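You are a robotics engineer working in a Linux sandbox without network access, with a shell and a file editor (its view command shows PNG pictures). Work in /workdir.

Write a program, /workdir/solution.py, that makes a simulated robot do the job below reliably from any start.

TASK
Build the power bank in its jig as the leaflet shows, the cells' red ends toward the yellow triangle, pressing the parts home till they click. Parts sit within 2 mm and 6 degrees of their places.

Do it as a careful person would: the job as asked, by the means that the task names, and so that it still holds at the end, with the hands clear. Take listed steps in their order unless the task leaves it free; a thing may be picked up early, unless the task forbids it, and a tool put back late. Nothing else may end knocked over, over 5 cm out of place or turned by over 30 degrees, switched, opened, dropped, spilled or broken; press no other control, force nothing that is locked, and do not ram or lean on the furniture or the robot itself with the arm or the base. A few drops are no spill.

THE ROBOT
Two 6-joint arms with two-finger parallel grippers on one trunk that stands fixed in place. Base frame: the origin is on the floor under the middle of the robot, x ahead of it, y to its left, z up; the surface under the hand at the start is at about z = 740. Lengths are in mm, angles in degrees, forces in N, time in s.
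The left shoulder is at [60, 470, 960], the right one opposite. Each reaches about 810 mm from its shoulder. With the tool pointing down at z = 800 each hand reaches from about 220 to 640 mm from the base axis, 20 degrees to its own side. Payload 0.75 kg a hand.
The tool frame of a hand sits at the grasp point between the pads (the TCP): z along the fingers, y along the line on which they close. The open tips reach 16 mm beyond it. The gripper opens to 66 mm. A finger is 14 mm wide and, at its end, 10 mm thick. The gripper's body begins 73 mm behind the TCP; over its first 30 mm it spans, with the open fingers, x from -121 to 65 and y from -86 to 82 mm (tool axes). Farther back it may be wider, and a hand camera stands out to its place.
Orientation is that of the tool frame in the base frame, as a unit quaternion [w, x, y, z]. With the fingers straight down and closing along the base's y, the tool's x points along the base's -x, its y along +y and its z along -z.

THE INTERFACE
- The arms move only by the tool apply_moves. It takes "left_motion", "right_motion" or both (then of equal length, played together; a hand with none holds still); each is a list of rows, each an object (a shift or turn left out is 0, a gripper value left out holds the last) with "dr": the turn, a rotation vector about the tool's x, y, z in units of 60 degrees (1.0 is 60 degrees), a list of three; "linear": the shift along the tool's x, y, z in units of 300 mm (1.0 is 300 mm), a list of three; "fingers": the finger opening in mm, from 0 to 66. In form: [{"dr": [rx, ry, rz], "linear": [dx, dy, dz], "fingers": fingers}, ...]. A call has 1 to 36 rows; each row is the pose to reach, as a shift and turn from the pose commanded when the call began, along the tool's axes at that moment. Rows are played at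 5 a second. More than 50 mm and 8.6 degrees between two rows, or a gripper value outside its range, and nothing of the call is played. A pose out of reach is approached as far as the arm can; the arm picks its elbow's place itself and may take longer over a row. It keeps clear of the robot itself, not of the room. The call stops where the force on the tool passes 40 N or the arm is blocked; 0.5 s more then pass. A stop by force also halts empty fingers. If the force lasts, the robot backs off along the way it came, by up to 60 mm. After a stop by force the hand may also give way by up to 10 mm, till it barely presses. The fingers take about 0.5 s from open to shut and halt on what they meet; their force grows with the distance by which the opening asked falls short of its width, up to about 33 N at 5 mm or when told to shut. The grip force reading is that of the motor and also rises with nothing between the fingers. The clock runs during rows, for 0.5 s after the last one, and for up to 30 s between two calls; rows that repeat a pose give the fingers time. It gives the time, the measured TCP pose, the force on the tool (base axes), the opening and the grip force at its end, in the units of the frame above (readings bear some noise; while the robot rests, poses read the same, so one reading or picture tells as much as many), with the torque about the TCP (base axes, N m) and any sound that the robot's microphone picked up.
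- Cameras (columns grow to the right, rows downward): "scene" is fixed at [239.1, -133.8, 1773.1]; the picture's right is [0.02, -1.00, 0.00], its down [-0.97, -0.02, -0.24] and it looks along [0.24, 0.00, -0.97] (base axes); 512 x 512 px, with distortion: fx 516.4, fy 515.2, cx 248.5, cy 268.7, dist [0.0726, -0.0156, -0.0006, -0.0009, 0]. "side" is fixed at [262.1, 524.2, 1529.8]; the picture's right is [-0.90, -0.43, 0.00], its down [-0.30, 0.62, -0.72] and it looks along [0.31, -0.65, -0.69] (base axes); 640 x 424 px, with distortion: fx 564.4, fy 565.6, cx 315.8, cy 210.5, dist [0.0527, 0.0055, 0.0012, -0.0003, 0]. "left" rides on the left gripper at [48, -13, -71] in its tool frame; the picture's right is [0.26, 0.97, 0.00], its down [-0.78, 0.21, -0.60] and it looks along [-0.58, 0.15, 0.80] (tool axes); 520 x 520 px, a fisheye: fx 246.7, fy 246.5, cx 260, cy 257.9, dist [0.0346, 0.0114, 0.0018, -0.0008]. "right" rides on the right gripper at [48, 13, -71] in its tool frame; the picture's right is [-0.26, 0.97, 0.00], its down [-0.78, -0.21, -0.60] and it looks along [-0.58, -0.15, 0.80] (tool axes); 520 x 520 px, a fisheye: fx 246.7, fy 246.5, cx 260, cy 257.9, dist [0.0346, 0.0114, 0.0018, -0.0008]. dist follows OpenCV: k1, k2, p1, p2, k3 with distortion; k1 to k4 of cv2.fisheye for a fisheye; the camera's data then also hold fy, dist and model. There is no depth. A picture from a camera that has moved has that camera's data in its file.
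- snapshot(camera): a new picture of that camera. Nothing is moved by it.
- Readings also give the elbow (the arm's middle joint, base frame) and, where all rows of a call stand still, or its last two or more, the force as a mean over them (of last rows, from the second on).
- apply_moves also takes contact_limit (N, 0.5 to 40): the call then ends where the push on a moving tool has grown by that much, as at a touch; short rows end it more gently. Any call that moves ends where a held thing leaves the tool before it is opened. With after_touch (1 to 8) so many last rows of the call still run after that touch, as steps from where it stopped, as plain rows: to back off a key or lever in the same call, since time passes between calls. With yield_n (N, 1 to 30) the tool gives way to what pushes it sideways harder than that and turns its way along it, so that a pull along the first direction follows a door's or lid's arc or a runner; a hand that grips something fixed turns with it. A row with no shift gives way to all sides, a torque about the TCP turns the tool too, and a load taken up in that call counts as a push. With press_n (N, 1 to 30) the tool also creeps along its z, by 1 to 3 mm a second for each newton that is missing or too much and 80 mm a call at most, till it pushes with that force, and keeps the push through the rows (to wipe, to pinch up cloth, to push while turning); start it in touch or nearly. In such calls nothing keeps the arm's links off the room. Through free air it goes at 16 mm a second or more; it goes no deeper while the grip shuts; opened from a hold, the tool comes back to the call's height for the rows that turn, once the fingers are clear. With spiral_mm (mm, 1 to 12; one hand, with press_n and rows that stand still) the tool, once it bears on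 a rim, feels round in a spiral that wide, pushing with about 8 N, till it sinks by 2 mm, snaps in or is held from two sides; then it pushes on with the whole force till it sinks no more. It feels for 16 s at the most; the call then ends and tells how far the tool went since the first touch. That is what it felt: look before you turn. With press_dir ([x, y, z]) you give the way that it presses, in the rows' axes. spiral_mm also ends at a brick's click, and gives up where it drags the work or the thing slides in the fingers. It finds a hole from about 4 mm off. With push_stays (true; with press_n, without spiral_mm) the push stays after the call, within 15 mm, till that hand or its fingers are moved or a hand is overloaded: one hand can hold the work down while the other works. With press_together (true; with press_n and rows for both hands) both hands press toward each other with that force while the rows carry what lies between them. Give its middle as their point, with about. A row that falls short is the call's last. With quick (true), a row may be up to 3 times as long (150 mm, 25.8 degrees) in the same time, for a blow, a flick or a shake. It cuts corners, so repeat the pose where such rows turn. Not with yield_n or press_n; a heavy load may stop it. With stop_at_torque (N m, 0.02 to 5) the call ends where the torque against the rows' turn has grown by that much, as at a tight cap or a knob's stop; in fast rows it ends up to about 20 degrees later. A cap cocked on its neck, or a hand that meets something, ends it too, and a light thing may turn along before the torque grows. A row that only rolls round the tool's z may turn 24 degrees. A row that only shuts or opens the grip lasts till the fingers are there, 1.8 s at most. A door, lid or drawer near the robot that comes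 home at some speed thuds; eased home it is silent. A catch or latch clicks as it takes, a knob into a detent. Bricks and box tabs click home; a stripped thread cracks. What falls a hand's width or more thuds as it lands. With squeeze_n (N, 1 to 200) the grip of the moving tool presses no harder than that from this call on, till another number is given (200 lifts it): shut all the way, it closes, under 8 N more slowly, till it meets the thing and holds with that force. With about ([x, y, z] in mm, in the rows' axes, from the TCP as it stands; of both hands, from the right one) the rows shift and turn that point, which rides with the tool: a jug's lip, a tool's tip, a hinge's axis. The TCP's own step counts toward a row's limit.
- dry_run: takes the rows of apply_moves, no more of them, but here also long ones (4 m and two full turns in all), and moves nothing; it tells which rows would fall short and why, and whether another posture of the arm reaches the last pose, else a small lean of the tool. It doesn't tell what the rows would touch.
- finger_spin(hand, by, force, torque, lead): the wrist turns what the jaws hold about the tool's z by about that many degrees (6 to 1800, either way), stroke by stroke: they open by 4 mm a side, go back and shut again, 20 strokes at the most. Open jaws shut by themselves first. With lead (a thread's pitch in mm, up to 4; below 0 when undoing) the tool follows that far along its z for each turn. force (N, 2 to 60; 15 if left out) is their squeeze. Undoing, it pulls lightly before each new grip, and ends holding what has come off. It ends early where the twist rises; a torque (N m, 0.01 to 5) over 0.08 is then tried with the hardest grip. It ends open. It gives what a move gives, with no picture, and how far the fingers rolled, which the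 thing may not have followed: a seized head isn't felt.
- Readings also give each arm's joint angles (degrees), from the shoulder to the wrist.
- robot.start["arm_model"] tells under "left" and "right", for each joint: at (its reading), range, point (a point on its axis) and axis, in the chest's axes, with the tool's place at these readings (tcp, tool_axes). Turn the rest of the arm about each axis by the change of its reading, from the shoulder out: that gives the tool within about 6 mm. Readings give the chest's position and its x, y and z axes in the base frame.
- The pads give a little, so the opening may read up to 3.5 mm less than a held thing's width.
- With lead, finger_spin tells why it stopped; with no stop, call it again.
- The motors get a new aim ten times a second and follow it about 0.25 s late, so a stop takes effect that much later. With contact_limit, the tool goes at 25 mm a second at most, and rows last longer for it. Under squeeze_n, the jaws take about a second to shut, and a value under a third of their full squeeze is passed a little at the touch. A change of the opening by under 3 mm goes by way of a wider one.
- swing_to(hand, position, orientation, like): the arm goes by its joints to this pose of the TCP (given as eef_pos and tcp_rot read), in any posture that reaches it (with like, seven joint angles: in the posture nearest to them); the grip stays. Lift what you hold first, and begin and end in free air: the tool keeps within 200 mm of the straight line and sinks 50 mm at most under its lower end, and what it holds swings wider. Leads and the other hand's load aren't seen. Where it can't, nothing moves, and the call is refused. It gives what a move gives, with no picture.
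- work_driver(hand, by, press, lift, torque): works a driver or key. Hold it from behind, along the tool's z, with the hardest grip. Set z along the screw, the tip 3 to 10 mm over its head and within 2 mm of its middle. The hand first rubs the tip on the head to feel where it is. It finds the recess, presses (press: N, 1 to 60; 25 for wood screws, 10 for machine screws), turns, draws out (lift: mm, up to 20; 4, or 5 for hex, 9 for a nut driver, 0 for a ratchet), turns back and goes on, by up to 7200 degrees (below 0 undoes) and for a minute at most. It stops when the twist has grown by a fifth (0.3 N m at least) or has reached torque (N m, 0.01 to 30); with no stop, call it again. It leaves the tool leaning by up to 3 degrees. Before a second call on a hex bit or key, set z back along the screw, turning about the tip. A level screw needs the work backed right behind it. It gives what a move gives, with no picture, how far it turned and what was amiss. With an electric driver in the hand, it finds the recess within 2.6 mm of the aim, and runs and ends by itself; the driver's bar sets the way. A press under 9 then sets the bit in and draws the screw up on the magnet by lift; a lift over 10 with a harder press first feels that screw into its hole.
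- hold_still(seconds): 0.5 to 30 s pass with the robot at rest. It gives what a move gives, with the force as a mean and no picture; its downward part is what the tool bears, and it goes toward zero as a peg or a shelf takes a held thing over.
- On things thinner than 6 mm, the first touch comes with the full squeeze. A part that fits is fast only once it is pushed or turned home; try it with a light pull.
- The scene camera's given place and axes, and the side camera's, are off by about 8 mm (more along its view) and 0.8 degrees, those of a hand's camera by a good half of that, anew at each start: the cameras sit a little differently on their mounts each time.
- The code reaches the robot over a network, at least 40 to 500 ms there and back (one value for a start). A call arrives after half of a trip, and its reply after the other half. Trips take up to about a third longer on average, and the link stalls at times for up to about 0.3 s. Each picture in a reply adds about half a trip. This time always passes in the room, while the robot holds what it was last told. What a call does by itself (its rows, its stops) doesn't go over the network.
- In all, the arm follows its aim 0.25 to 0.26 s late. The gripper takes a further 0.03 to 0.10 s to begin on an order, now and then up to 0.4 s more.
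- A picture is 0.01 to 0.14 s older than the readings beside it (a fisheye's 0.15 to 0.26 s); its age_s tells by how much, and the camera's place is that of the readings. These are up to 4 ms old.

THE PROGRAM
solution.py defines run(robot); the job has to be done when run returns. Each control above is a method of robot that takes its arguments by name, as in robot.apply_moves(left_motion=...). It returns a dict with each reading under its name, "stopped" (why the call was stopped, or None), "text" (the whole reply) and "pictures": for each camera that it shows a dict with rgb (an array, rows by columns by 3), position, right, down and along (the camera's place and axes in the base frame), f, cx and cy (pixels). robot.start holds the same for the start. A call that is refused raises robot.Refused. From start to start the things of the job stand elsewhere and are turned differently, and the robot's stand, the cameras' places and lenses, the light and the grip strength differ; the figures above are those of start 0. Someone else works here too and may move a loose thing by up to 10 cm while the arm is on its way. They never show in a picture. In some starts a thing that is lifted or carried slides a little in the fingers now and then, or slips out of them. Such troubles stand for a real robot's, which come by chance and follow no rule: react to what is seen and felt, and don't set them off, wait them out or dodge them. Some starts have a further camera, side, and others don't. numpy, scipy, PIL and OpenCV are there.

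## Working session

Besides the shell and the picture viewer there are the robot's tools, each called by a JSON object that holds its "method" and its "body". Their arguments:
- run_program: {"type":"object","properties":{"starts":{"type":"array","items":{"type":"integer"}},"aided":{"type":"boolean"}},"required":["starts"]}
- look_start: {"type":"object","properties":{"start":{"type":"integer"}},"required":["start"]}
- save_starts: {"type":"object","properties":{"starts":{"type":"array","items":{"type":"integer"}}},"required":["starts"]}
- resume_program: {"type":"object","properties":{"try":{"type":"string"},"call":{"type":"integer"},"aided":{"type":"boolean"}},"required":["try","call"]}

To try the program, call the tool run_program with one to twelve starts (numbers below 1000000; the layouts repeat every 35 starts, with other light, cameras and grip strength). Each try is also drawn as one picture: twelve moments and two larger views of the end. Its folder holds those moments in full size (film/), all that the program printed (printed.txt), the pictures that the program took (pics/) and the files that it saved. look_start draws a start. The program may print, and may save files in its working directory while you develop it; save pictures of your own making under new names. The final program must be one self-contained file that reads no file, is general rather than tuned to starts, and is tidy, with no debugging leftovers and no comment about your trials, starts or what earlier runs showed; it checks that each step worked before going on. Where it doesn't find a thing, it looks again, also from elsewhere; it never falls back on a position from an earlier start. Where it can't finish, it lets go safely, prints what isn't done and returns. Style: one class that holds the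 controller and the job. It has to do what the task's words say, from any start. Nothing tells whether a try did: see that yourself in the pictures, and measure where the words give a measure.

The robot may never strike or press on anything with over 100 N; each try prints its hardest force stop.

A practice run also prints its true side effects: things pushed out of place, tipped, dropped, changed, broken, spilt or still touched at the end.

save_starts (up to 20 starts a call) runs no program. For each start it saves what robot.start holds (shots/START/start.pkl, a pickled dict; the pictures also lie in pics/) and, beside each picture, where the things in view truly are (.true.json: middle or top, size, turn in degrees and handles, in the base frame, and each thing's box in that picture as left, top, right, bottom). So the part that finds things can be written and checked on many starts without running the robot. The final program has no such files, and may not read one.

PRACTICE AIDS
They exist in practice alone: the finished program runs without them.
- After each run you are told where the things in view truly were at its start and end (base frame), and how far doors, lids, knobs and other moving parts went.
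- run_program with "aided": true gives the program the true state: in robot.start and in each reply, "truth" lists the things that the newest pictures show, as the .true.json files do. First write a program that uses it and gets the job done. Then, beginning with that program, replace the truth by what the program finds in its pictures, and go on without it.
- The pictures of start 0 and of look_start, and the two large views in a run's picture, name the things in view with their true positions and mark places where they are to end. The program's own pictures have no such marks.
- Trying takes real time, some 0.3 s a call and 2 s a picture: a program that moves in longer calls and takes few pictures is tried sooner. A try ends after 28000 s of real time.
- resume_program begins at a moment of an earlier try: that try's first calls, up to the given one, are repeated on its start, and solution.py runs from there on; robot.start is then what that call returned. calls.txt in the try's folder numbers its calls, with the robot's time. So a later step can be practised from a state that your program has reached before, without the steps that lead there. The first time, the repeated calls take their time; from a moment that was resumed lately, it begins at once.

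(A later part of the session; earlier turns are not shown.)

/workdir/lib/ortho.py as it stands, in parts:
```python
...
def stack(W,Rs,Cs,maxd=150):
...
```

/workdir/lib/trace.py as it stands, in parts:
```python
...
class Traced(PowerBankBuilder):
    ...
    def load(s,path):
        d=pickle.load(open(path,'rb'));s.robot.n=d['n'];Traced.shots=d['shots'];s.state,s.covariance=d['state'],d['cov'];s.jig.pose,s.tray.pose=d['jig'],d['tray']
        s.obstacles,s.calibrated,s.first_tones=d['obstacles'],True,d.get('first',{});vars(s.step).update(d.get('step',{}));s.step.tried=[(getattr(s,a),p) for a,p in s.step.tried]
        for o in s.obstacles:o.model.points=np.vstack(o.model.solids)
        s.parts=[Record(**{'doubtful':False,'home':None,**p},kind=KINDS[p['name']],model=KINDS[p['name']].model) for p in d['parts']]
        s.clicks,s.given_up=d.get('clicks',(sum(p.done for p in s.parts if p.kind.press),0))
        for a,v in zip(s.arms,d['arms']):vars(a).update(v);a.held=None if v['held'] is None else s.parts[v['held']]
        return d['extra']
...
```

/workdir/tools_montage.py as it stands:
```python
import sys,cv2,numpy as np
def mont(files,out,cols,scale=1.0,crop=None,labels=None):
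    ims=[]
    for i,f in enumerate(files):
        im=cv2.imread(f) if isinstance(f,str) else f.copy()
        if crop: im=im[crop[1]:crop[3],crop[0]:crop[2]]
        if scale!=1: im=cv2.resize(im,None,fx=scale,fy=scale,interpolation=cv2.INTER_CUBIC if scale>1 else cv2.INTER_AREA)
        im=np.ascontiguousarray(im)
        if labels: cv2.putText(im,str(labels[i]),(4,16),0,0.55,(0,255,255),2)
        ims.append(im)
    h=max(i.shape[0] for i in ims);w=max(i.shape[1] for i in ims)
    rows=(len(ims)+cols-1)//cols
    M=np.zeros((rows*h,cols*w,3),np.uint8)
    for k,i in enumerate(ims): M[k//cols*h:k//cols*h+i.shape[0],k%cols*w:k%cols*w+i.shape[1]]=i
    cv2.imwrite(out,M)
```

{"method": "run_program", "body": {"starts": [91,92,93,94,95,96,97,98,99,100]}}

```text
start 91: the program ran to its end; ended at 1748 s after 719 calls; force stops 0; side effects: none; picture: runs/045_start91/film.png
truly, at the start (base frame, mm): lower shell middle [328.0, -7.0, 760.0], turned -90.0 degrees; upper shell middle [328.0, -87.0, 759.0], turned -90.0 degrees; lithium cell middle [274.0, -161.0, 754.0], turned -90.0 degrees; lithium cell middle [274.0, -221.0, 754.0], turned -90.0 degrees; lithium cell middle [338.0, -284.0, 752.0], turned -154.0 degrees; lithium cell middle [556.0, -184.0, 752.0], turned 73.0 degrees; charge board middle [480.0, -7.0, 755.0], turned -90.0 degrees; charge indicator middle [480.0, -65.0, 758.0], turned -90.0 degrees; power button middle [459.0, -305.0, 747.0], turned -153.0 degrees; indicator window middle [480.0, -155.0, 755.0], turned -90.0 degrees; port panel middle [392.0, -189.0, 754.0], turned 37.0 degrees; torch panel middle [693.0, -192.0, 749.0], turned -128.0 degrees; power bank jig middle [365.0, 100.0, 753.0], turned -90.0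 degrees; power bank parts board middle [380.0, -115.0, 751.0], turned -90.0 degrees; replacement screen middle [305.0, -383.0, 754.0], turned -90.0 degrees; pressure plate middle [465.0, -383.0, 757.0], turned -90.0 degrees
truly, at the end (base frame, mm): lower shell middle [365.0, 100.0, 767.0], turned -90.0 degrees; upper shell middle [365.0, 100.0, 777.0], turned -90.0 degrees; lithium cell middle [410.0, 111.0, 771.0], turned -89.0 degrees; lithium cell middle [342.0, 111.0, 771.0], turned -90.0 degrees; lithium cell middle [410.0, 89.0, 771.0], turned -89.0 degrees; lithium cell middle [342.0, 89.0, 771.0], turned -89.0 degrees; charge board middle [296.0, 100.0, 771.0], turned -90.0 degrees; charge indicator middle [296.0, 107.0, 775.0], turned -90.0 degrees; power button middle [296.0, 88.0, 777.0], turned -166.0 degrees; indicator window middle [296.0, 107.0, 784.0], turned -90.0 degrees; port panel middle [280.0, 100.0, 771.0], turned -90.0 degrees; torch panel middle [450.0, 100.0, 771.0], turned -90.0 degrees; bed pad middle [305.0, -567.0, 755.0], turned -90.0 degrees; end stop middle [430.0, -569.0, 760.0], turned -90.0 degrees; purple phone middle [305.0, -475.0, 757.0], turned -90.0 degrees; folded blue t-shirt middle [405.0, 696.0, 769.0], turned -89.0 degrees
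The power bank is built.

start 92: the program ran to its end; ended at 1820 s after 726 calls; force stops 0; side effects: none; picture: runs/045_start92/film.png
truly, at the start (base frame, mm): lower shell middle [328.0, 93.0, 760.0], turned -90.0 degrees; upper shell middle [328.0, 13.0, 759.0], turned -90.0 degrees; lithium cell middle [557.0, -179.0, 749.0], turned -97.0 degrees; lithium cell middle [394.0, -190.0, 749.0], turned -152.0 degrees; lithium cell middle [325.0, -140.0, 754.0], turned 44.0 degrees; lithium cell middle [652.0, -110.0, 749.0], turned 98.0 degrees; charge board middle [480.0, 93.0, 755.0], turned -90.0 degrees; charge indicator middle [480.0, 35.0, 758.0], turned -90.0 degrees; power button middle [291.0, -198.0, 747.0], turned -69.0 degrees; indicator window middle [480.0, -55.0, 755.0], turned -90.0 degrees; port panel middle [441.0, 30.0, 754.0], turned 88.0 degrees; torch panel middle [547.0, 72.0, 752.0], turned 0.0 degrees; power bank parts board middle [380.0, -15.0, 751.0], turned -90.0 degrees; replacement screen middle [305.0, -283.0, 754.0], turned -90.0 degrees; pressure plate middle [465.0, -283.0, 757.0], turned -90.0 degrees; power bank jig middle [365.0, 200.0, 753.0], turned -90.0 degrees
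truly, at the end (base frame, mm): lower shell middle [365.0, 200.0, 767.0], turned -90.0 degrees; upper shell middle [365.0, 200.0, 777.0], turned -90.0 degrees; lithium cell middle [342.0, 189.0, 772.0], turned -89.0 degrees; lithium cell middle [410.0, 211.0, 771.0], turned -90.0 degrees; lithium cell middle [342.0, 211.0, 771.0], turned -90.0 degrees; lithium cell middle [410.0, 189.0, 771.0], turned -89.0 degrees; charge board middle [295.0, 200.0, 771.0], turned -90.0 degrees; charge indicator middle [295.0, 207.0, 775.0], turned -89.0 degrees; power button middle [295.0, 188.0, 777.0], turned -88.0 degrees; indicator window middle [295.0, 207.0, 784.0], turned -90.0 degrees; port panel middle [280.0, 200.0, 771.0], turned -90.0 degrees; torch panel middle [450.0, 200.0, 771.0], turned -90.0 degrees; clamp bar middle [301.0, -692.0, 758.0], turned -90.0 degrees; bed pad middle [305.0, -467.0, 755.0], turned -90.0 degrees; thumb nut middle [419.0, -692.0, 752.0], turned -90.0 degrees; clamp bar middle [301.0, -748.0, 758.0], turned -90.0 degrees
The power bank is built.

start 93: the program ran to its end; ended at 1882 s after 682 calls; force stops 0; side effects: none; picture: runs/045_start93/film.png
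truly, at the start (base frame, mm): lower shell middle [378.0, -57.0, 760.0], turned -90.0 degrees; upper shell middle [378.0, -137.0, 759.0], turned -90.0 degrees; lithium cell middle [361.0, -235.0, 754.0], turned 102.0 degrees; lithium cell middle [324.0, -304.0, 754.0], turned 109.0 degrees; lithium cell middle [568.0, -137.0, 754.0], turned -7.0 degrees; lithium cell middle [635.0, -304.0, 749.0], turned 179.0 degrees; charge board middle [530.0, -57.0, 755.0], turned -90.0 degrees; charge indicator middle [530.0, -115.0, 758.0], turned -90.0 degrees; power button middle [623.0, -37.0, 747.0], turned -27.0 degrees; indicator window middle [530.0, -205.0, 755.0], turned -90.0 degrees; port panel middle [675.0, -201.0, 749.0], turned -21.0 degrees; torch panel middle [430.0, -192.0, 754.0], turned 159.0 degrees; replacement screen middle [355.0, -433.0, 754.0], turned -90.0 degrees; power bank jig middle [415.0, 50.0, 753.0], turned -90.0 degrees; pressure plate middle [515.0, -433.0, 757.0], turned -90.0 degrees; purple phone middle [355.0, -525.0, 757.0], turned -90.0 degrees
truly, at the end (base frame, mm): lower shell middle [415.0, 50.0, 767.0], turned -90.0 degrees; upper shell middle [415.0, 50.0, 777.0], turned -90.0 degrees; lithium cell middle [392.0, 61.0, 771.0], turned -90.0 degrees; lithium cell middle [460.0, 61.0, 771.0], turned -90.0 degrees; lithium cell middle [460.0, 39.0, 771.0], turned -91.0 degrees; lithium cell middle [392.0, 39.0, 771.0], turned -91.0 degrees; charge board middle [346.0, 50.0, 771.0], turned -90.0 degrees; charge indicator middle [346.0, 57.0, 775.0], turned -87.0 degrees; power button middle [346.0, 38.0, 777.0], turned -164.0 degrees; indicator window middle [346.0, 57.0, 784.0], turned -90.0 degrees; port panel middle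 [330.0, 50.0, 771.0], turned -90.0 degrees; torch panel middle [500.0, 50.0, 771.0], turned -90.0 degrees; bed pad middle [355.0, -617.0, 755.0], turned -90.0 degrees; purple phone middle [355.0, -525.0, 757.0], turned -90.0 degrees; folded blue t-shirt middle [455.0, 646.0, 769.0], turned -89.0 degrees; folded blue t-shirt middle [461.0, 638.0, 749.0], turned -91.0 degrees
The power bank is built.

start 94: the program ran to its end; ended at 2009 s after 805 calls; force stops 0; side effects: none; picture: runs/045_start94/film.png
truly, at the start (base frame, mm): lower shell middle [328.0, 43.0, 760.0], turned -90.0 degrees; upper shell middle [328.0, -37.0, 759.0], turned -90.0 degrees; lithium cell middle [329.0, -131.0, 754.0], turned -96.0 degrees; lithium cell middle [357.0, -244.0, 749.0], turned -148.0 degrees; lithium cell middle [559.0, 12.0, 752.0], turned -86.0 degrees; lithium cell middle [640.0, -245.0, 749.0], turned -139.0 degrees; charge board middle [480.0, 43.0, 755.0], turned -90.0 degrees; charge indicator middle [480.0, -15.0, 758.0], turned -90.0 degrees; power button middle [425.0, -191.0, 752.0], turned 71.0 degrees; indicator window middle [480.0, -105.0, 755.0], turned -90.0 degrees; port panel middle [271.0, -262.0, 749.0], turned -29.0 degrees; torch panel middle [547.0, -147.0, 744.0], turned 120.0 degrees; power bank jig middle [365.0, 150.0, 753.0], turned -90.0 degrees; power bank parts board middle [380.0, -65.0, 751.0], turned -90.0 degrees; replacement screen middle [305.0, -333.0, 754.0], turned -90.0 degrees; pressure plate middle [465.0, -333.0, 757.0], turned -90.0 degrees
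truly, at the end (base frame, mm): lower shell middle [364.0, 150.0, 767.0], turned -90.0 degrees; upper shell middle [364.0, 150.0, 777.0], turned -90.0 degrees; lithium cell middle [341.0, 161.0, 771.0], turned 91.0 degrees; lithium cell middle [409.0, 161.0, 771.0], turned -90.0 degrees; lithium cell middle [409.0, 139.0, 771.0], turned -89.0 degrees; lithium cell middle [341.0, 139.0, 771.0], turned -90.0 degrees; charge board middle [295.0, 150.0, 771.0], turned -90.0 degrees; charge indicator middle [295.0, 157.0, 775.0], turned -90.0 degrees; power button middle [295.0, 138.0, 777.0], turned -78.0 degrees; indicator window middle [295.0, 157.0, 784.0], turned -90.0 degrees; port panel middle [279.0, 150.0, 771.0], turned -90.0 degrees; torch panel middle [449.0, 150.0, 771.0], turned -90.0 degrees; bed pad middle [305.0, -517.0, 755.0], turned -90.0 degrees; clamp bar middle [301.0, -742.0, 758.0], turned -90.0 degrees; end stop middle [430.0, -519.0, 760.0], turned -90.0 degrees; folded blue t-shirt middle [405.0, 746.0, 769.0], turned -89.0 degrees
The power bank is built.

start 95: the program ran to its end; ended at 2112 s after 844 calls; force stops 1, the hardest at 40 N; side effects: none; picture: runs/045_start95/film.png
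truly, at the start (base frame, mm): lower shell middle [328.0, 93.0, 760.0], turned -90.0 degrees; upper shell middle [328.0, 13.0, 759.0], turned -90.0 degrees; lithium cell middle [368.0, -85.0, 754.0], turned -98.0 degrees; lithium cell middle [241.0, -202.0, 749.0], turned 110.0 degrees; lithium cell middle [570.0, -203.0, 749.0], turned -108.0 degrees; lithium cell middle [586.0, -80.0, 749.0], turned 166.0 degrees; charge board middle [480.0, 93.0, 755.0], turned -90.0 degrees; charge indicator middle [480.0, 35.0, 758.0], turned -90.0 degrees; power button middle [539.0, -141.0, 744.0], turned -98.0 degrees; indicator window middle [480.0, -55.0, 755.0], turned -90.0 degrees; port panel middle [360.0, -167.0, 746.0], turned -51.0 degrees; torch panel middle [236.0, -119.0, 754.0], turned -103.0 degrees; pressure plate middle [465.0, -283.0, 757.0], turned -90.0 degrees; replacement screen middle [305.0, -283.0, 754.0], turned -90.0 degrees; power bank jig middle [365.0, 200.0, 753.0], turned -90.0 degrees; power bank parts board middle [380.0, -15.0, 751.0], turned -90.0 degrees
truly, at the end (base frame, mm): lower shell middle [364.0, 200.0, 767.0], turned -90.0 degrees; upper shell middle [364.0, 200.0, 777.0], turned -90.0 degrees; lithium cell middle [410.0, 212.0, 771.0], turned 93.0 degrees; lithium cell middle [341.0, 189.0, 771.0], turned -89.0 degrees; lithium cell middle [341.0, 212.0, 771.0], turned -90.0 degrees; lithium cell middle [410.0, 189.0, 771.0], turned -91.0 degrees; charge board middle [295.0, 200.0, 771.0], turned -91.0 degrees; charge indicator middle [295.0, 207.0, 775.0], turned -93.0 degrees; power button middle [295.0, 188.0, 777.0], turned -16.0 degrees; indicator window middle [295.0, 207.0, 784.0], turned -92.0 degrees; port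 panel middle [279.0, 200.0, 771.0], turned -90.0 degrees; torch panel middle [449.0, 200.0, 771.0], turned -90.0 degrees; clamp bar middle [301.0, -692.0, 758.0], turned -90.0 degrees; bed pad middle [305.0, -467.0, 755.0], turned -90.0 degrees; clamp bar middle [301.0, -748.0, 758.0], turned -90.0 degrees; thumb nut middle [419.0, -692.0, 752.0], turned -90.0 degrees
The power bank is built.

start 96: the program ran to its end; ended at 2149 s after 860 calls; force stops 0; side effects: none; picture: runs/045_start96/film.png
truly, at the start (base frame, mm): lower shell middle [328.0, 93.0, 760.0], turned -90.0 degrees; upper shell middle [328.0, 13.0, 759.0], turned -90.0 degrees; lithium cell middle [605.0, 52.0, 749.0], turned 177.0 degrees; lithium cell middle [346.0, -104.0, 754.0], turned 123.0 degrees; lithium cell middle [670.0, -78.0, 749.0], turned 112.0 degrees; lithium cell middle [606.0, -200.0, 749.0], turned 61.0 degrees; charge board middle [480.0, 93.0, 755.0], turned -90.0 degrees; charge indicator middle [480.0, 35.0, 758.0], turned -90.0 degrees; power button middle [424.0, -37.0, 752.0], turned -19.0 degrees; indicator window middle [480.0, -55.0, 755.0], turned -90.0 degrees; port panel middle [537.0, 2.0, 753.0], turned 13.0 degrees; torch panel middle [516.0, -60.0, 754.0], turned -93.0 degrees; power bank jig middle [365.0, 200.0, 753.0], turned -90.0 degrees; power bank parts board middle [380.0, -15.0, 751.0], turned -90.0 degrees; replacement screen middle [305.0, -283.0, 754.0], turned -90.0 degrees; power bank leaflet middle [770.0, 210.0, 873.0], turned -90.0 degrees
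truly, at the end (base frame, mm): lower shell middle [364.0, 200.0, 767.0], turned -90.0 degrees; upper shell middle [364.0, 200.0, 777.0], turned -90.0 degrees; lithium cell middle [410.0, 189.0, 771.0], turned -90.0 degrees; lithium cell middle [341.0, 211.0, 771.0], turned -90.0 degrees; lithium cell middle [341.0, 189.0, 771.0], turned -89.0 degrees; lithium cell middle [410.0, 211.0, 771.0], turned -90.0 degrees; charge board middle [295.0, 200.0, 771.0], turned -90.0 degrees; charge indicator middle [295.0, 207.0, 775.0], turned -90.0 degrees; power button middle [295.0, 188.0, 777.0], turned -142.0 degrees; indicator window middle [295.0, 207.0, 784.0], turned -88.0 degrees; port panel middle [279.0, 200.0, 771.0], turned -90.0 degrees; torch panel middle [449.0, 200.0, 771.0], turned -90.0 degrees; clamp bar middle [301.0, -692.0, 758.0], turned -90.0 degrees; bed pad middle [305.0, -467.0, 755.0], turned -90.0 degrees; clamp bar middle [301.0, -748.0, 758.0], turned -90.0 degrees; thumb nut middle [419.0, -692.0, 752.0], turned -90.0 degrees
The power bank is built.

start 97: the program ran to its end; ended at 2564 s after 878 calls; force stops 0; side effects: none; picture: runs/045_start97/film.png
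truly, at the start (base frame, mm): lower shell middle [328.0, -57.0, 760.0], turned -90.0 degrees; upper shell middle [328.0, -137.0, 759.0], turned -90.0 degrees; lithium cell middle [600.0, -225.0, 749.0], turned -81.0 degrees; lithium cell middle [316.0, -256.0, 754.0], turned 154.0 degrees; lithium cell middle [527.0, -82.0, 754.0], turned -152.0 degrees; lithium cell middle [271.0, -342.0, 749.0], turned -68.0 degrees; charge board middle [480.0, -57.0, 755.0], turned -90.0 degrees; charge indicator middle [480.0, -115.0, 758.0], turned -90.0 degrees; power button middle [589.0, -351.0, 747.0], turned -30.0 degrees; indicator window middle [480.0, -205.0, 755.0], turned -90.0 degrees; port panel middle [540.0, -313.0, 749.0], turned 65.0 degrees; torch panel middle [360.0, -356.0, 749.0], turned -29.0 degrees; power bank jig middle [365.0, 50.0, 753.0], turned -90.0 degrees; power bank parts board middle [380.0, -165.0, 751.0], turned -90.0 degrees; replacement screen middle [305.0, -433.0, 754.0], turned -90.0 degrees; pressure plate middle [465.0, -433.0, 757.0], turned -90.0 degrees
truly, at the end (base frame, mm): lower shell middle [365.0, 50.0, 767.0], turned -90.0 degrees; upper shell middle [365.0, 50.0, 777.0], turned -90.0 degrees; lithium cell middle [342.0, 38.0, 771.0], turned -90.0 degrees; lithium cell middle [411.0, 61.0, 772.0], turned -90.0 degrees; lithium cell middle [411.0, 39.0, 771.0], turned -90.0 degrees; lithium cell middle [342.0, 61.0, 771.0], turned -90.0 degrees; charge board middle [296.0, 50.0, 771.0], turned -90.0 degrees; charge indicator middle [296.0, 57.0, 775.0], turned -94.0 degrees; power button middle [296.0, 38.0, 777.0], turned -20.0 degrees; indicator window middle [296.0, 57.0, 784.0], turned -94.0 degrees; port panel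 middle [280.0, 50.0, 771.0], turned -90.0 degrees; torch panel middle [450.0, 50.0, 771.0], turned -90.0 degrees; bed pad middle [305.0, -617.0, 755.0], turned -90.0 degrees; purple phone middle [305.0, -525.0, 757.0], turned -90.0 degrees; folded blue t-shirt middle [405.0, 646.0, 769.0], turned -89.0 degrees; folded blue t-shirt middle [411.0, 638.0, 749.0], turned -91.0 degrees
The power bank is built.

start 98: the program ran to its end; ended at 1923 s after 709 calls; force stops 0; side effects: none; picture: runs/045_start98/film.png
truly, at the start (base frame, mm): lower shell middle [378.0, -57.0, 760.0], turned -90.0 degrees; upper shell middle [378.0, -137.0, 759.0], turned -90.0 degrees; lithium cell middle [466.0, -332.0, 752.0], turned 23.0 degrees; lithium cell middle [311.0, -345.0, 749.0], turned 84.0 degrees; lithium cell middle [398.0, -329.0, 752.0], turned -17.0 degrees; lithium cell middle [426.0, -232.0, 754.0], turned -85.0 degrees; charge board middle [530.0, -57.0, 755.0], turned -90.0 degrees; charge indicator middle [530.0, -115.0, 758.0], turned -90.0 degrees; power button middle [711.0, -302.0, 747.0], turned -51.0 degrees; indicator window middle [530.0, -205.0, 755.0], turned -90.0 degrees; port panel middle [679.0, -241.0, 749.0], turned 6.0 degrees; torch panel middle [648.0, -105.0, 749.0], turned -85.0 degrees; power bank parts board middle [430.0, -165.0, 751.0], turned -90.0 degrees; replacement screen middle [355.0, -433.0, 754.0], turned -90.0 degrees; power bank jig middle [415.0, 50.0, 753.0], turned -90.0 degrees; pressure plate middle [515.0, -433.0, 757.0], turned -90.0 degrees
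truly, at the end (base frame, mm): lower shell middle [415.0, 50.0, 767.0], turned -90.0 degrees; upper shell middle [415.0, 50.0, 777.0], turned -90.0 degrees; lithium cell middle [460.0, 39.0, 771.0], turned -89.0 degrees; lithium cell middle [392.0, 61.0, 771.0], turned -91.0 degrees; lithium cell middle [392.0, 39.0, 771.0], turned -91.0 degrees; lithium cell middle [460.0, 61.0, 771.0], turned 89.0 degrees; charge board middle [346.0, 50.0, 771.0], turned -90.0 degrees; charge indicator middle [346.0, 57.0, 775.0], turned -90.0 degrees; power button middle [346.0, 38.0, 777.0], turned 100.0 degrees; indicator window middle [346.0, 57.0, 784.0], turned -95.0 degrees; port panel middle [330.0, 50.0, 771.0], turned -89.0 degrees; torch panel middle [500.0, 50.0, 771.0], turned -90.0 degrees; bed pad middle [355.0, -617.0, 755.0], turned -90.0 degrees; purple phone middle [355.0, -525.0, 757.0], turned -90.0 degrees; folded blue t-shirt middle [455.0, 646.0, 769.0], turned -89.0 degrees; phone board middle [435.0, -525.0, 746.0], turned -90.0 degrees
The power bank is built.

start 99: the program ran to its end; ended at 1626 s after 640 calls; force stops 0; side effects: none; picture: runs/045_start99/film.png
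truly, at the start (base frame, mm): lower shell middle [328.0, -57.0, 760.0], turned -90.0 degrees; upper shell middle [328.0, -137.0, 759.0], turned -90.0 degrees; lithium cell middle [442.0, -48.0, 754.0], turned 4.0 degrees; lithium cell middle [269.0, -345.0, 749.0], turned 149.0 degrees; lithium cell middle [671.0, -264.0, 749.0], turned 117.0 degrees; lithium cell middle [588.0, -11.0, 749.0], turned 23.0 degrees; charge board middle [480.0, -57.0, 755.0], turned -90.0 degrees; charge indicator middle [480.0, -115.0, 758.0], turned -90.0 degrees; power button middle [434.0, -252.0, 752.0], turned -149.0 degrees; indicator window middle [480.0, -205.0, 755.0], turned -90.0 degrees; port panel middle [582.0, -367.0, 749.0], turned -4.0 degrees; torch panel middle [368.0, -351.0, 749.0], turned 23.0 degrees; power bank jig middle [365.0, 50.0, 753.0], turned -90.0 degrees; pressure plate middle [465.0, -433.0, 757.0], turned -90.0 degrees; power bank parts board middle [380.0, -165.0, 751.0], turned -90.0 degrees; replacement screen middle [305.0, -433.0, 754.0], turned -90.0 degrees
truly, at the end (base frame, mm): lower shell middle [365.0, 50.0, 767.0], turned -90.0 degrees; upper shell middle [365.0, 50.0, 777.0], turned -90.0 degrees; lithium cell middle [410.0, 61.0, 771.0], turned -90.0 degrees; lithium cell middle [342.0, 61.0, 771.0], turned -90.0 degrees; lithium cell middle [342.0, 38.0, 771.0], turned -90.0 degrees; lithium cell middle [410.0, 39.0, 771.0], turned 90.0 degrees; charge board middle [296.0, 50.0, 771.0], turned -90.0 degrees; charge indicator middle [296.0, 57.0, 775.0], turned -90.0 degrees; power button middle [296.0, 38.0, 777.0], turned 123.0 degrees; indicator window middle [296.0, 57.0, 784.0], turned -90.0 degrees; port panel middle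 [280.0, 50.0, 771.0], turned -89.0 degrees; torch panel middle [450.0, 50.0, 771.0], turned -90.0 degrees; bed pad middle [305.0, -617.0, 755.0], turned -90.0 degrees; purple phone middle [305.0, -525.0, 757.0], turned -90.0 degrees; folded blue t-shirt middle [405.0, 646.0, 769.0], turned -89.0 degrees; folded blue t-shirt middle [411.0, 638.0, 749.0], turned -91.0 degrees
The power bank is built.

start 100: the program ran to its end; ended at 1583 s after 583 calls; force stops 0; side effects: none; picture: runs/045_start100/film.png
truly, at the start (base frame, mm): lower shell middle [328.0, -57.0, 760.0], turned -90.0 degrees; upper shell middle [328.0, -137.0, 759.0], turned -90.0 degrees; lithium cell middle [311.0, -228.0, 754.0], turned 11.0 degrees; lithium cell middle [275.0, -304.0, 754.0], turned 105.0 degrees; lithium cell middle [522.0, -168.0, 754.0], turned 159.0 degrees; lithium cell middle [372.0, -271.0, 754.0], turned -90.0 degrees; charge board middle [480.0, -57.0, 755.0], turned -90.0 degrees; charge indicator middle [480.0, -115.0, 758.0], turned -90.0 degrees; power button middle [359.0, -336.0, 747.0], turned -150.0 degrees; indicator window middle [480.0, -205.0, 755.0], turned -90.0 degrees; port panel middle [711.0, -212.0, 749.0], turned -146.0 degrees; torch panel middle [552.0, -354.0, 749.0], turned 63.0 degrees; pressure plate middle [465.0, -433.0, 757.0], turned -90.0 degrees; power bank jig middle [365.0, 50.0, 753.0], turned -90.0 degrees; replacement screen middle [305.0, -433.0, 754.0], turned -90.0 degrees; foam pad middle [465.0, -525.0, 755.0], turned -90.0 degrees
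truly, at the end (base frame, mm): lower shell middle [365.0, 50.0, 767.0], turned -90.0 degrees; upper shell middle [365.0, 50.0, 777.0], turned -90.0 degrees; lithium cell middle [342.0, 39.0, 771.0], turned -90.0 degrees; lithium cell middle [410.0, 61.0, 771.0], turned -90.0 degrees; lithium cell middle [410.0, 39.0, 771.0], turned -91.0 degrees; lithium cell middle [342.0, 61.0, 771.0], turned -90.0 degrees; charge board middle [296.0, 50.0, 771.0], turned -90.0 degrees; charge indicator middle [296.0, 57.0, 775.0], turned -90.0 degrees; power button middle [296.0, 38.0, 777.0], turned 160.0 degrees; indicator window middle [296.0, 57.0, 784.0], turned -92.0 degrees; port panel middle [280.0, 50.0, 771.0], turned -90.0 degrees; torch panel middle [450.0, 50.0, 771.0], turned -90.0 degrees; bed pad middle [305.0, -617.0, 755.0], turned -90.0 degrees; purple phone middle [305.0, -525.0, 757.0], turned -90.0 degrees; folded blue t-shirt middle [405.0, 646.0, 769.0], turned -89.0 degrees; end stop middle [430.0, -619.0, 760.0], turned -90.0 degrees
The power bank is built.
```

```bash
cd /workdir && for s in 91 92 93 94 95 96 97 98 99 100; do d=runs/045_start$s; echo "== $s: pics $(ls $d/pics/*.png | wc -l)  snap $(grep -c -i snap $d/calls.txt) pop $(grep -c -w -i pop $d/calls.txt) thud $(grep -c -i thud $d/calls.txt)"; cat $d/printed.txt | head -5; done; ls runs/045_start94 runs/045_start94/film; head -5 runs/045_start94/calls.txt; cat tl.py | head -40; cat mm.py
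```

```text
== 91: pics 162  snap 158 pop 0 thud 0
The power bank is built.
== 92: pics 166  snap 162 pop 0 thud 0
The power bank is built.
== 93: pics 149  snap 145 pop 0 thud 0
The power bank is built.
== 94: pics 181  snap 177 pop 0 thud 0
The power bank is built.
== 95: pics 188  snap 184 pop 0 thud 0
The power bank is built.
== 96: pics 185  snap 181 pop 0 thud 0
The power bank is built.
== 97: pics 203  snap 199 pop 0 thud 0
The power bank is built.
== 98: pics 155  snap 151 pop 0 thud 0
The power bank is built.
== 99: pics 145  snap 141 pop 0 thud 0
The power bank is built.
== 100: pics 132  snap 128 pop 0 thud 0
The power bank is built.
runs/045_start94:
calls.txt
film
film.png
pics
printed.txt
solution.py

runs/045_start94/film:
00_0s.png
01_55s.png
02_117s.png
03_190s.png
04_329s.png
05_487s.png
06_670s.png
07_880s.png
08_1089s.png
09_1343s.png
10_1658s.png
11_2009s.png
1 0.8 s swing_to
2 1.6 s swing_to
3 6.3 s apply_moves
4 8.6 s apply_moves
5 13.3 s apply_moves
# tl.py run start [from to]: timeline of pictures with TCP
import sys,glob,json,re,numpy as np
run,s=sys.argv[1:3];lo,hi=(int(sys.argv[3]),int(sys.argv[4])) if len(sys.argv)>3 else (0,99999)
d='/workdir/runs/%s_start%s/'%(run,s)
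calls=[l.split() for l in open(d+'calls.txt')]
snaps=[(int(c[0]),float(c[1])) for c in calls if c[3]=='snapshot']
fs=sorted([f for f in glob.glob(d+'pics/*.json') if not f.split('/')[-1].startswith('000')],key=lambda f:int(f.split('/')[-1].split('_')[0]))
assert len(fs)==len(snaps),(len(fs),len(snaps))
prev=0;out=[]
for f,(n,t) in zip(fs,snaps):
    j=json.load(open(f));cam=f.split('_')[-1][:-5]
    if cam in('left','right'):
        sg=1 if cam=='left' else -1
        Rt=np.array([[0.26*sg,0.97,0],[-0.78,0.21*sg,-0.6],[-0.58,0.15*sg,0.8]]).T
        R=np.array([j['right'],j['down'],j['along']]).T@np.linalg.inv(Rt)
        p=np.array(j['position'])+R@(np.array([0,0,14])-[48,-13*sg,-71])
        txt='%s(%.0f %.0f %.0f)'%(cam[0],*p)
    else:txt=cam
    if lo<=n<=hi:out.append('%d+%d[%s]%s'%(n,n-prev,f.split('/')[-1].split('_')[0],txt))
    prev=n
print(' '.join(out))
import sys,glob
from tools_montage import mont
run,s,cols,scale=sys.argv[1],sys.argv[2],int(sys.argv[3]),float(sys.argv[4])
ns=sys.argv[5:]
fs=[glob.glob('runs/%s_start%s/pics/%s_*.png'%(run,s,n))[0] for n in ns]
mont(fs,'v/b.png',cols,scale,crop=(60,90,460,450),labels=ns)
```

View /workdir/runs/045_start95/film.png

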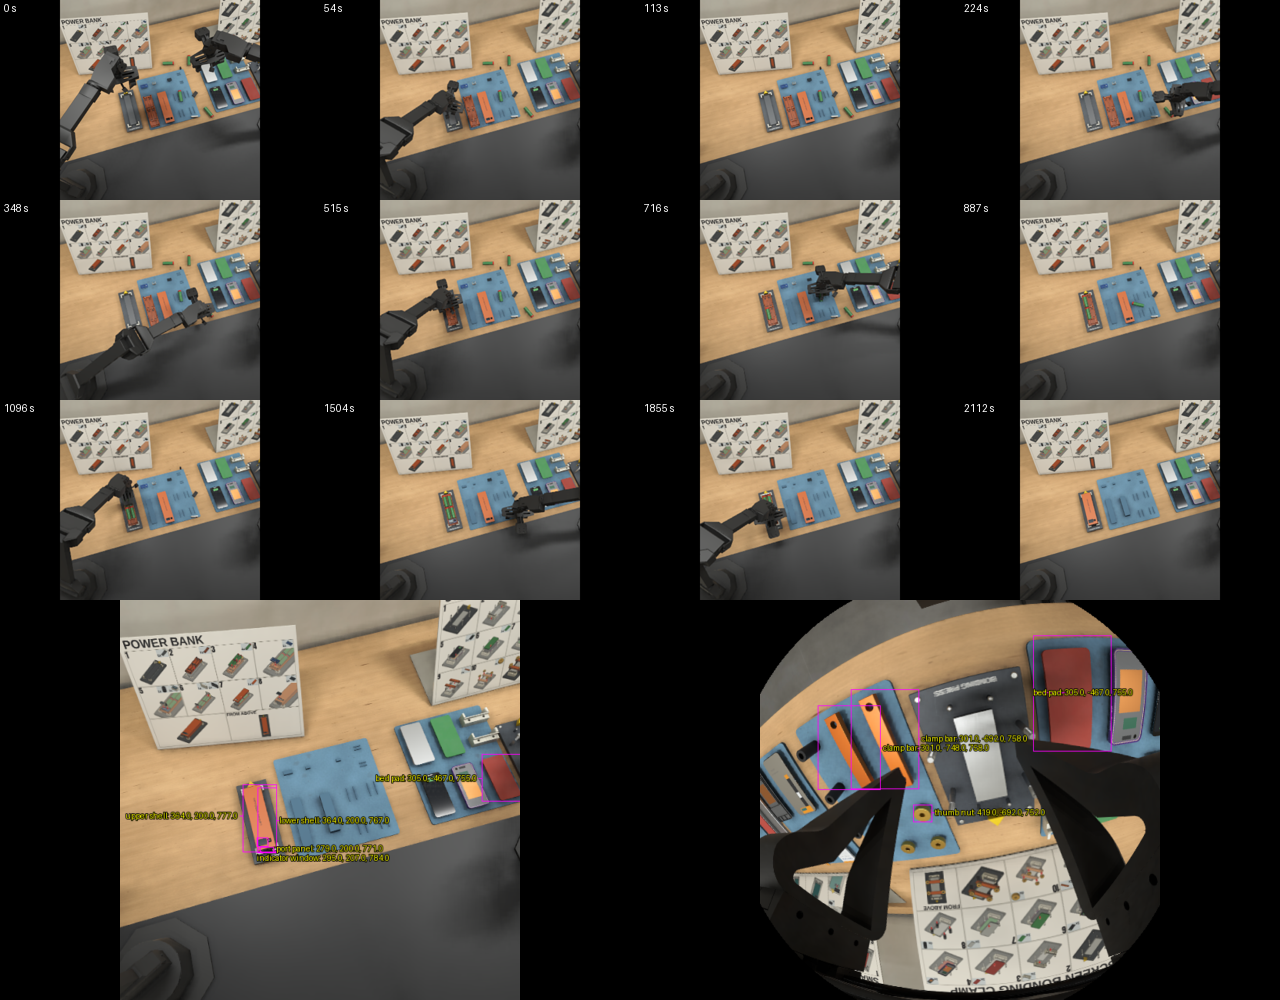

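```bash
cd /workdir && for s in 94 95 98 99; do echo "== $s"; ./py tl.py 045 $s 400 900; done
```

```text
== 94
408+13[458]l(486 44 793) 410+2[460]l(487 43 768) 418+8[469]l(485 46 766) 421+3[472]l(303 153 785) 423+2[474]l(302 151 780) 430+7[481]l(304 151 802) 443+13[495]r(422 -196 797) 445+2[497]r(423 -196 770) 453+8[505]r(423 -194 780) 456+3[508]r(301 2 772) 462+6[514]r(301 -0 783) 467+5[520]l(299 12 796) 469+2[522]l(301 9 769) 477+8[530]l(300 10 773) 479+2[532]l(295 141 794) 481+2[534]l(298 138 801) 483+2[536]l(298 141 801) 485+2[538]l(298 140 789) 494+9[548]l(299 140 809) 507+13[561]r(482 -16 801) 509+2[563]r(485 -10 778) 518+9[572]r(482 -14 779) 520+2[575]r(411 10 768) 526+6[581]r(412 12 776) 531+5[586]l(416 14 789) 533+2[588]l(410 15 759) 543+10[598]l(409 17 763) 546+3[601]l(297 161 790) 548+2[603]l(297 160 782) 559+11[615]l(295 157 804) 572+13[628]r(552 -148 788) 574+2[630]r(553 -148 760) 580+6[636]r(550 -149 763) 583+3[640]r(330 2 762) 589+6[646]r(325 1 772) 592+3[649]r(336 -0 791) 594+2[651]r(337 1 766) 599+5[656]r(335 2 773) 603+4[660]r(449 7 772) 611+8[668]r(446 -3 786) 614+3[671]r(431 22 788) 620+6[678]l(441 18 795) 622+2[680]l(444 14 773) 632+10[690]l(443 15 778) 635+3[693]l(450 152 795) 637+2[695]l(452 151 791) 643+6[701]l(452 153 780) 647+4[705]l(454 154 806) 659+12[718]r(270 -267 794) 661+2[720]r(270 -264 770) 669+8[728]r(271 -265 783) 672+3[731]r(427 8 777) 678+6[737]r(425 8 781) 683+5[742]l(428 26 797) 685+2[744]l(426 22 770) 694+9[754]l(427 20 778) 697+3[757]l(282 158 800) 699+2[759]l(281 159 791) 705+6[765]l(281 157 780) 709+4[769]l(281 156 808) 717+8[777]l(333 -35 794) 719+2[779]l(330 -35 770) 724+5[784]l(328 -31 769) 727+3[787]l(361 156 791) 729+2[789]l(363 153 791) 733+4[794]l(364 153 779) 737+4[798]l(364 151 806) 748+11[809]r(479 -110 794) 750+2[811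]r(482 -108 771) 758+8[819]r(478 -109 774) 760+2[821]r(345 -2 759) 766+6[827]r(346 0 769) 771+5[832]l(349 7 787) 773+2[834]l(348 7 760) 782+9[844]l(347 9 763) 784+2[846]l(296 162 798) 786+2[848]l(296 162 788) 795+9[857]l(297 161 812)
== 95
405+7[457]l(323 -46 768) 408+3[460]l(415 190 790) 410+2[462]l(417 188 788) 417+7[469]l(419 186 804) 426+9[479]l(478 93 794) 428+2[481]l(478 92 771) 435+7[488]l(477 93 770) 438+3[491]l(295 200 787) 440+2[493]l(296 198 781) 448+8[502]l(296 200 802) 459+11[513]r(541 -147 787) 461+2[515]r(541 -149 759) 467+6[522]r(540 -149 762) 470+3[525]r(321 -54 764) 476+6[531]r(323 -50 775) 479+3[534]r(334 -38 804) 481+2[536]r(333 -40 776) 491+10[546]r(331 -41 781) 495+4[551]r(341 -52 776) 503+8[559]r(339 -44 790) 506+3[562]r(307 -46 789) 511+5[567]l(320 -46 795) 513+2[569]l(320 -48 771) 525+12[582]l(318 -44 773) 528+3[585]l(293 185 797) 530+2[587]l(296 185 790) 543+13[600]l(479 31 803) 545+2[602]l(480 29 777) 553+8[611]l(478 31 778) 556+3[614]l(298 200 799) 558+2[616]l(298 202 788) 566+8[624]l(296 201 812) 578+12[636]r(234 -128 800) 580+2[638]r(234 -124 777) 588+8[647]r(235 -125 783) 592+4[651]r(321 -46 778) 598+6[657]r(318 -49 783) 604+6[663]l(322 -42 803) 606+2[665]l(319 -42 773) 614+8[673]l(319 -42 776) 618+4[678]l(446 199 799) 620+2[680]l(448 199 794) 626+6[686]l(450 199 781) 630+4[690]l(453 199 804) 640+10[700]r(361 -173 789) 642+2[702]r(364 -171 764) 649+7[709]r(360 -171 770) 651+2[711]r(321 -79 766) 657+6[718]r(324 -76 774) 661+4[722]r(336 -79 800) 663+2[724]r(337 -80 774) 670+7[731]r(337 -80 781) 674+4[735]r(342 -51 781) 683+9[744]r(330 -59 789) 686+3[747]r(313 -34 791) 692+6[754]l(325 -43 799) 694+2[756]l(324 -44 774) 702+8[764]l(324 -43 778) 705+3[767]l(279 203 803) 707+2[769]l(279 204 804) 709+2[771]l(279 205 797) 718+9[780]l(261 199 808) 721+3[783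]l(292 199 805) 730+9[793]l(326 11 799) 732+2[795]l(325 11 771) 737+5[800]l(324 14 775) 740+3[803]l(361 201 793) 742+2[805]l(363 199 792) 746+4[809]l(362 200 781) 751+5[814]l(363 199 800) 753+2[816]l(363 198 792) 757+4[820]l(363 200 780) 762+5[825]l(364 198 800) 764+2[827]l(363 199 792) 768+4[831]l(362 200 780) 772+4[835]l(361 201 805) 775+3[839]scene 786+11[850]r(484 -64 798) 788+2[852]r(486 -61 776) 797+9[861]r(481 -63 773) 800+3[864]r(325 -53 765) 806+6[870]r(322 -55 771) 812+6[876]l(324 -44 790) 814+2[878]l(323 -42 763) 821+7[886]l(323 -40 765) 824+3[889]l(292 203 800) 826+2[891]l(292 203 791) 835+9[900]l(293 202 814)
== 98
407+11[459]r(528 -107 801) 409+2[461]r(532 -107 779) 419+10[472]r(529 -108 777) 422+3[475]r(344 65 801) 424+2[477]r(344 65 789) 430+6[483]r(341 64 805) 439+9[493]r(646 -107 800) 441+2[495]r(648 -107 772) 454+13[508]r(627 -120 791) 457+3[511]r(647 -117 797) 461+4[515]r(643 -107 797) 463+2[518]r(642 -107 768) 471+8[526]r(640 -107 766) 475+4[530]r(370 -13 770) 481+6[536]r(367 -19 775) 487+6[542]l(348 -8 800) 489+2[544]l(354 -10 770) 497+8[553]l(353 -6 775) 501+4[557]l(498 58 801) 503+2[559]l(500 56 802) 509+6[565]l(500 55 788) 513+4[569]l(500 56 812) 523+10[580]r(668 -243 796) 525+2[582]r(674 -241 777) 534+9[591]r(672 -242 775) 538+4[595]r(352 -11 773) 544+6[601]r(350 -12 777) 549+5[606]l(349 -12 800) 551+2[609]l(349 -11 771) 563+12[621]l(356 4 785) 566+3[624]l(356 -28 792) 572+6[630]r(342 -3 788) 574+2[632]r(343 -3 761) 581+7[640]scene 584+3[643]r(358 -12 781) 587+3[646]r(354 16 786) 590+3[649]r(356 -0 801) 592+2[651]r(355 -2 774) 599+7[658]r(352 -5 774) 602+3[661]r(416 -15 771) 608+6[667]r(414 -20 774) 611+3[670]r(409 -2 798) 613+2[673]r(409 -4 771) 621+8[681]r(405 -7 770) 624+3[684]r(327 53 802) 626+2[686]r(327 53 793) 632+6[692]r(326 54 780) 636+4[696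]r(323 53 799) 644+8[705]r(373 -134 799) 646+2[707]r(374 -134 772) 652+6[713]r(372 -135 777) 655+3[716]r(411 54 798) 657+2[718]r(410 55 789) 661+4[722]r(411 53 779) 665+4[726]r(412 52 806) 678+13[739]r(530 -200 801) 680+2[741]r(533 -199 778) 690+10[752]r(530 -199 777) 693+3[755]r(344 66 811) 695+2[757]r(344 69 800) 701+6[763]r(339 66 810)
== 99
400+8[452]r(294 33 808) 410+10[462]r(479 -120 802) 412+2[464]r(482 -119 775) 420+8[473]r(481 -120 783) 423+3[476]r(297 52 800) 425+2[478]r(297 50 788) 435+10[488]r(297 50 809) 448+13[502]r(369 -352 797) 450+2[504]r(369 -353 772) 459+9[513]r(368 -353 782) 462+3[516]r(362 -14 772) 468+6[523]r(362 -15 782) 473+5[528]l(364 -2 796) 475+2[530]l(366 -7 772) 484+9[539]l(364 -5 772) 488+4[543]l(449 53 805) 490+2[545]l(450 53 796) 496+6[552]l(449 54 781) 500+4[556]l(449 53 804) 512+12[568]r(578 -368 797) 514+2[570]r(582 -369 772) 525+11[582]r(581 -368 776) 529+4[586]r(282 44 802) 531+2[588]r(281 46 796) 539+8[596]r(281 43 781) 543+4[600]r(280 42 802) 551+8[609]r(309 -143 800) 553+2[611]r(309 -144 772) 559+6[617]r(308 -143 780) 562+3[620]r(345 41 797) 564+2[622]r(347 45 794) 568+4[626]r(348 47 786) 573+5[631]r(347 44 794) 575+2[633]r(346 44 790) 579+4[637]r(348 44 782) 584+5[642]r(347 42 792) 586+2[645]r(348 43 793) 590+4[649]r(347 43 778) 594+4[653]r(347 44 805) 597+3[656]scene 608+11[667]r(480 -210 797) 610+2[669]r(483 -208 773) 617+7[676]r(479 -207 778) 620+3[679]r(299 52 805) 622+2[681]r(298 53 795) 631+9[690]r(296 54 814)
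```

```bash
cd /workdir && ./py - <<'EOF'
import glob, json, numpy as np, cv2
from PIL import Image, ImageDraw
# for each try: the hand picture, taken after the cells went in and before the lid, that shows most green and yellow
out=[]
jig={91:(365,100),92:(365,200),93:(415,50),94:(365,150),95:(365,200),96:(365,200),97:(365,50),98:(415,50),99:(365,50),100:(365,50)}
import sys
for s,(jx,jy) in jig.items():
    best=None
    fs=sorted(glob.glob('runs/045_start%d/pics/*.json'%s),key=lambda f:int(f.split('/')[-1].split('_')[0]))
    for f in fs:
        cam=f.split('_')[-1][:-5]
        if cam not in('left','right'):continue
        j=json.load(open(f));R=np.array([j['right'],j['down'],j['along']]);p=np.array(j['position'])
        if np.hypot(p[0]-jx,p[1]-jy)>170: continue
        im=cv2.imread(f[:-5]+'.png')
        # top view of the plane z=778
        X,Y=np.meshgrid(np.arange(jx+135,jx-105,-0.5),np.arange(jy+45,jy-45,-0.5),indexing='ij')
        P=np.stack([X,Y,np.full_like(X,776)],-1)-p
        c=P@R.T
        r=np.hypot(c[...,0],c[...,1]);th=np.arctan2(r,c[...,2]);d=j['dist']
        td=th*(1+d[0]*th**2+d[1]*th**4+d[2]*th**6+d[3]*th**8)
        u=j['f']*td*c[...,0]/r+j['cx'];v=j['fy']*td*c[...,1]/r+j['cy']
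        top=cv2.remap(im,u.astype('f4'),v.astype('f4'),cv2.INTER_CUBIC)
        b,g,rr=[top[...,k].astype(int) for k in range(3)]
        green=((g>rr+20)&(g>b+15))
        q=[green[:220,:90].sum(),green[:220,90:].sum(),green[220:,:90].sum(),green[220:,90:].sum()]
        sc=min(q)*2+sum(q)/4
        if best is None or sc>best[0]:best=(sc,f,top)
    t=best[2].copy();cv2.putText(t,'%d %s'%(s,best[1].split('/')[-1][:-5]),(2,14),0,0.45,(255,255,255),1)
    out.append(t)
M=np.vstack([np.hstack(out[:5]),np.hstack(out[5:])])
cv2.imwrite('v/cells.png',cv2.resize(M,None,fx=1.3,fy=1.3))
EOF
```

```text
(no output)
```

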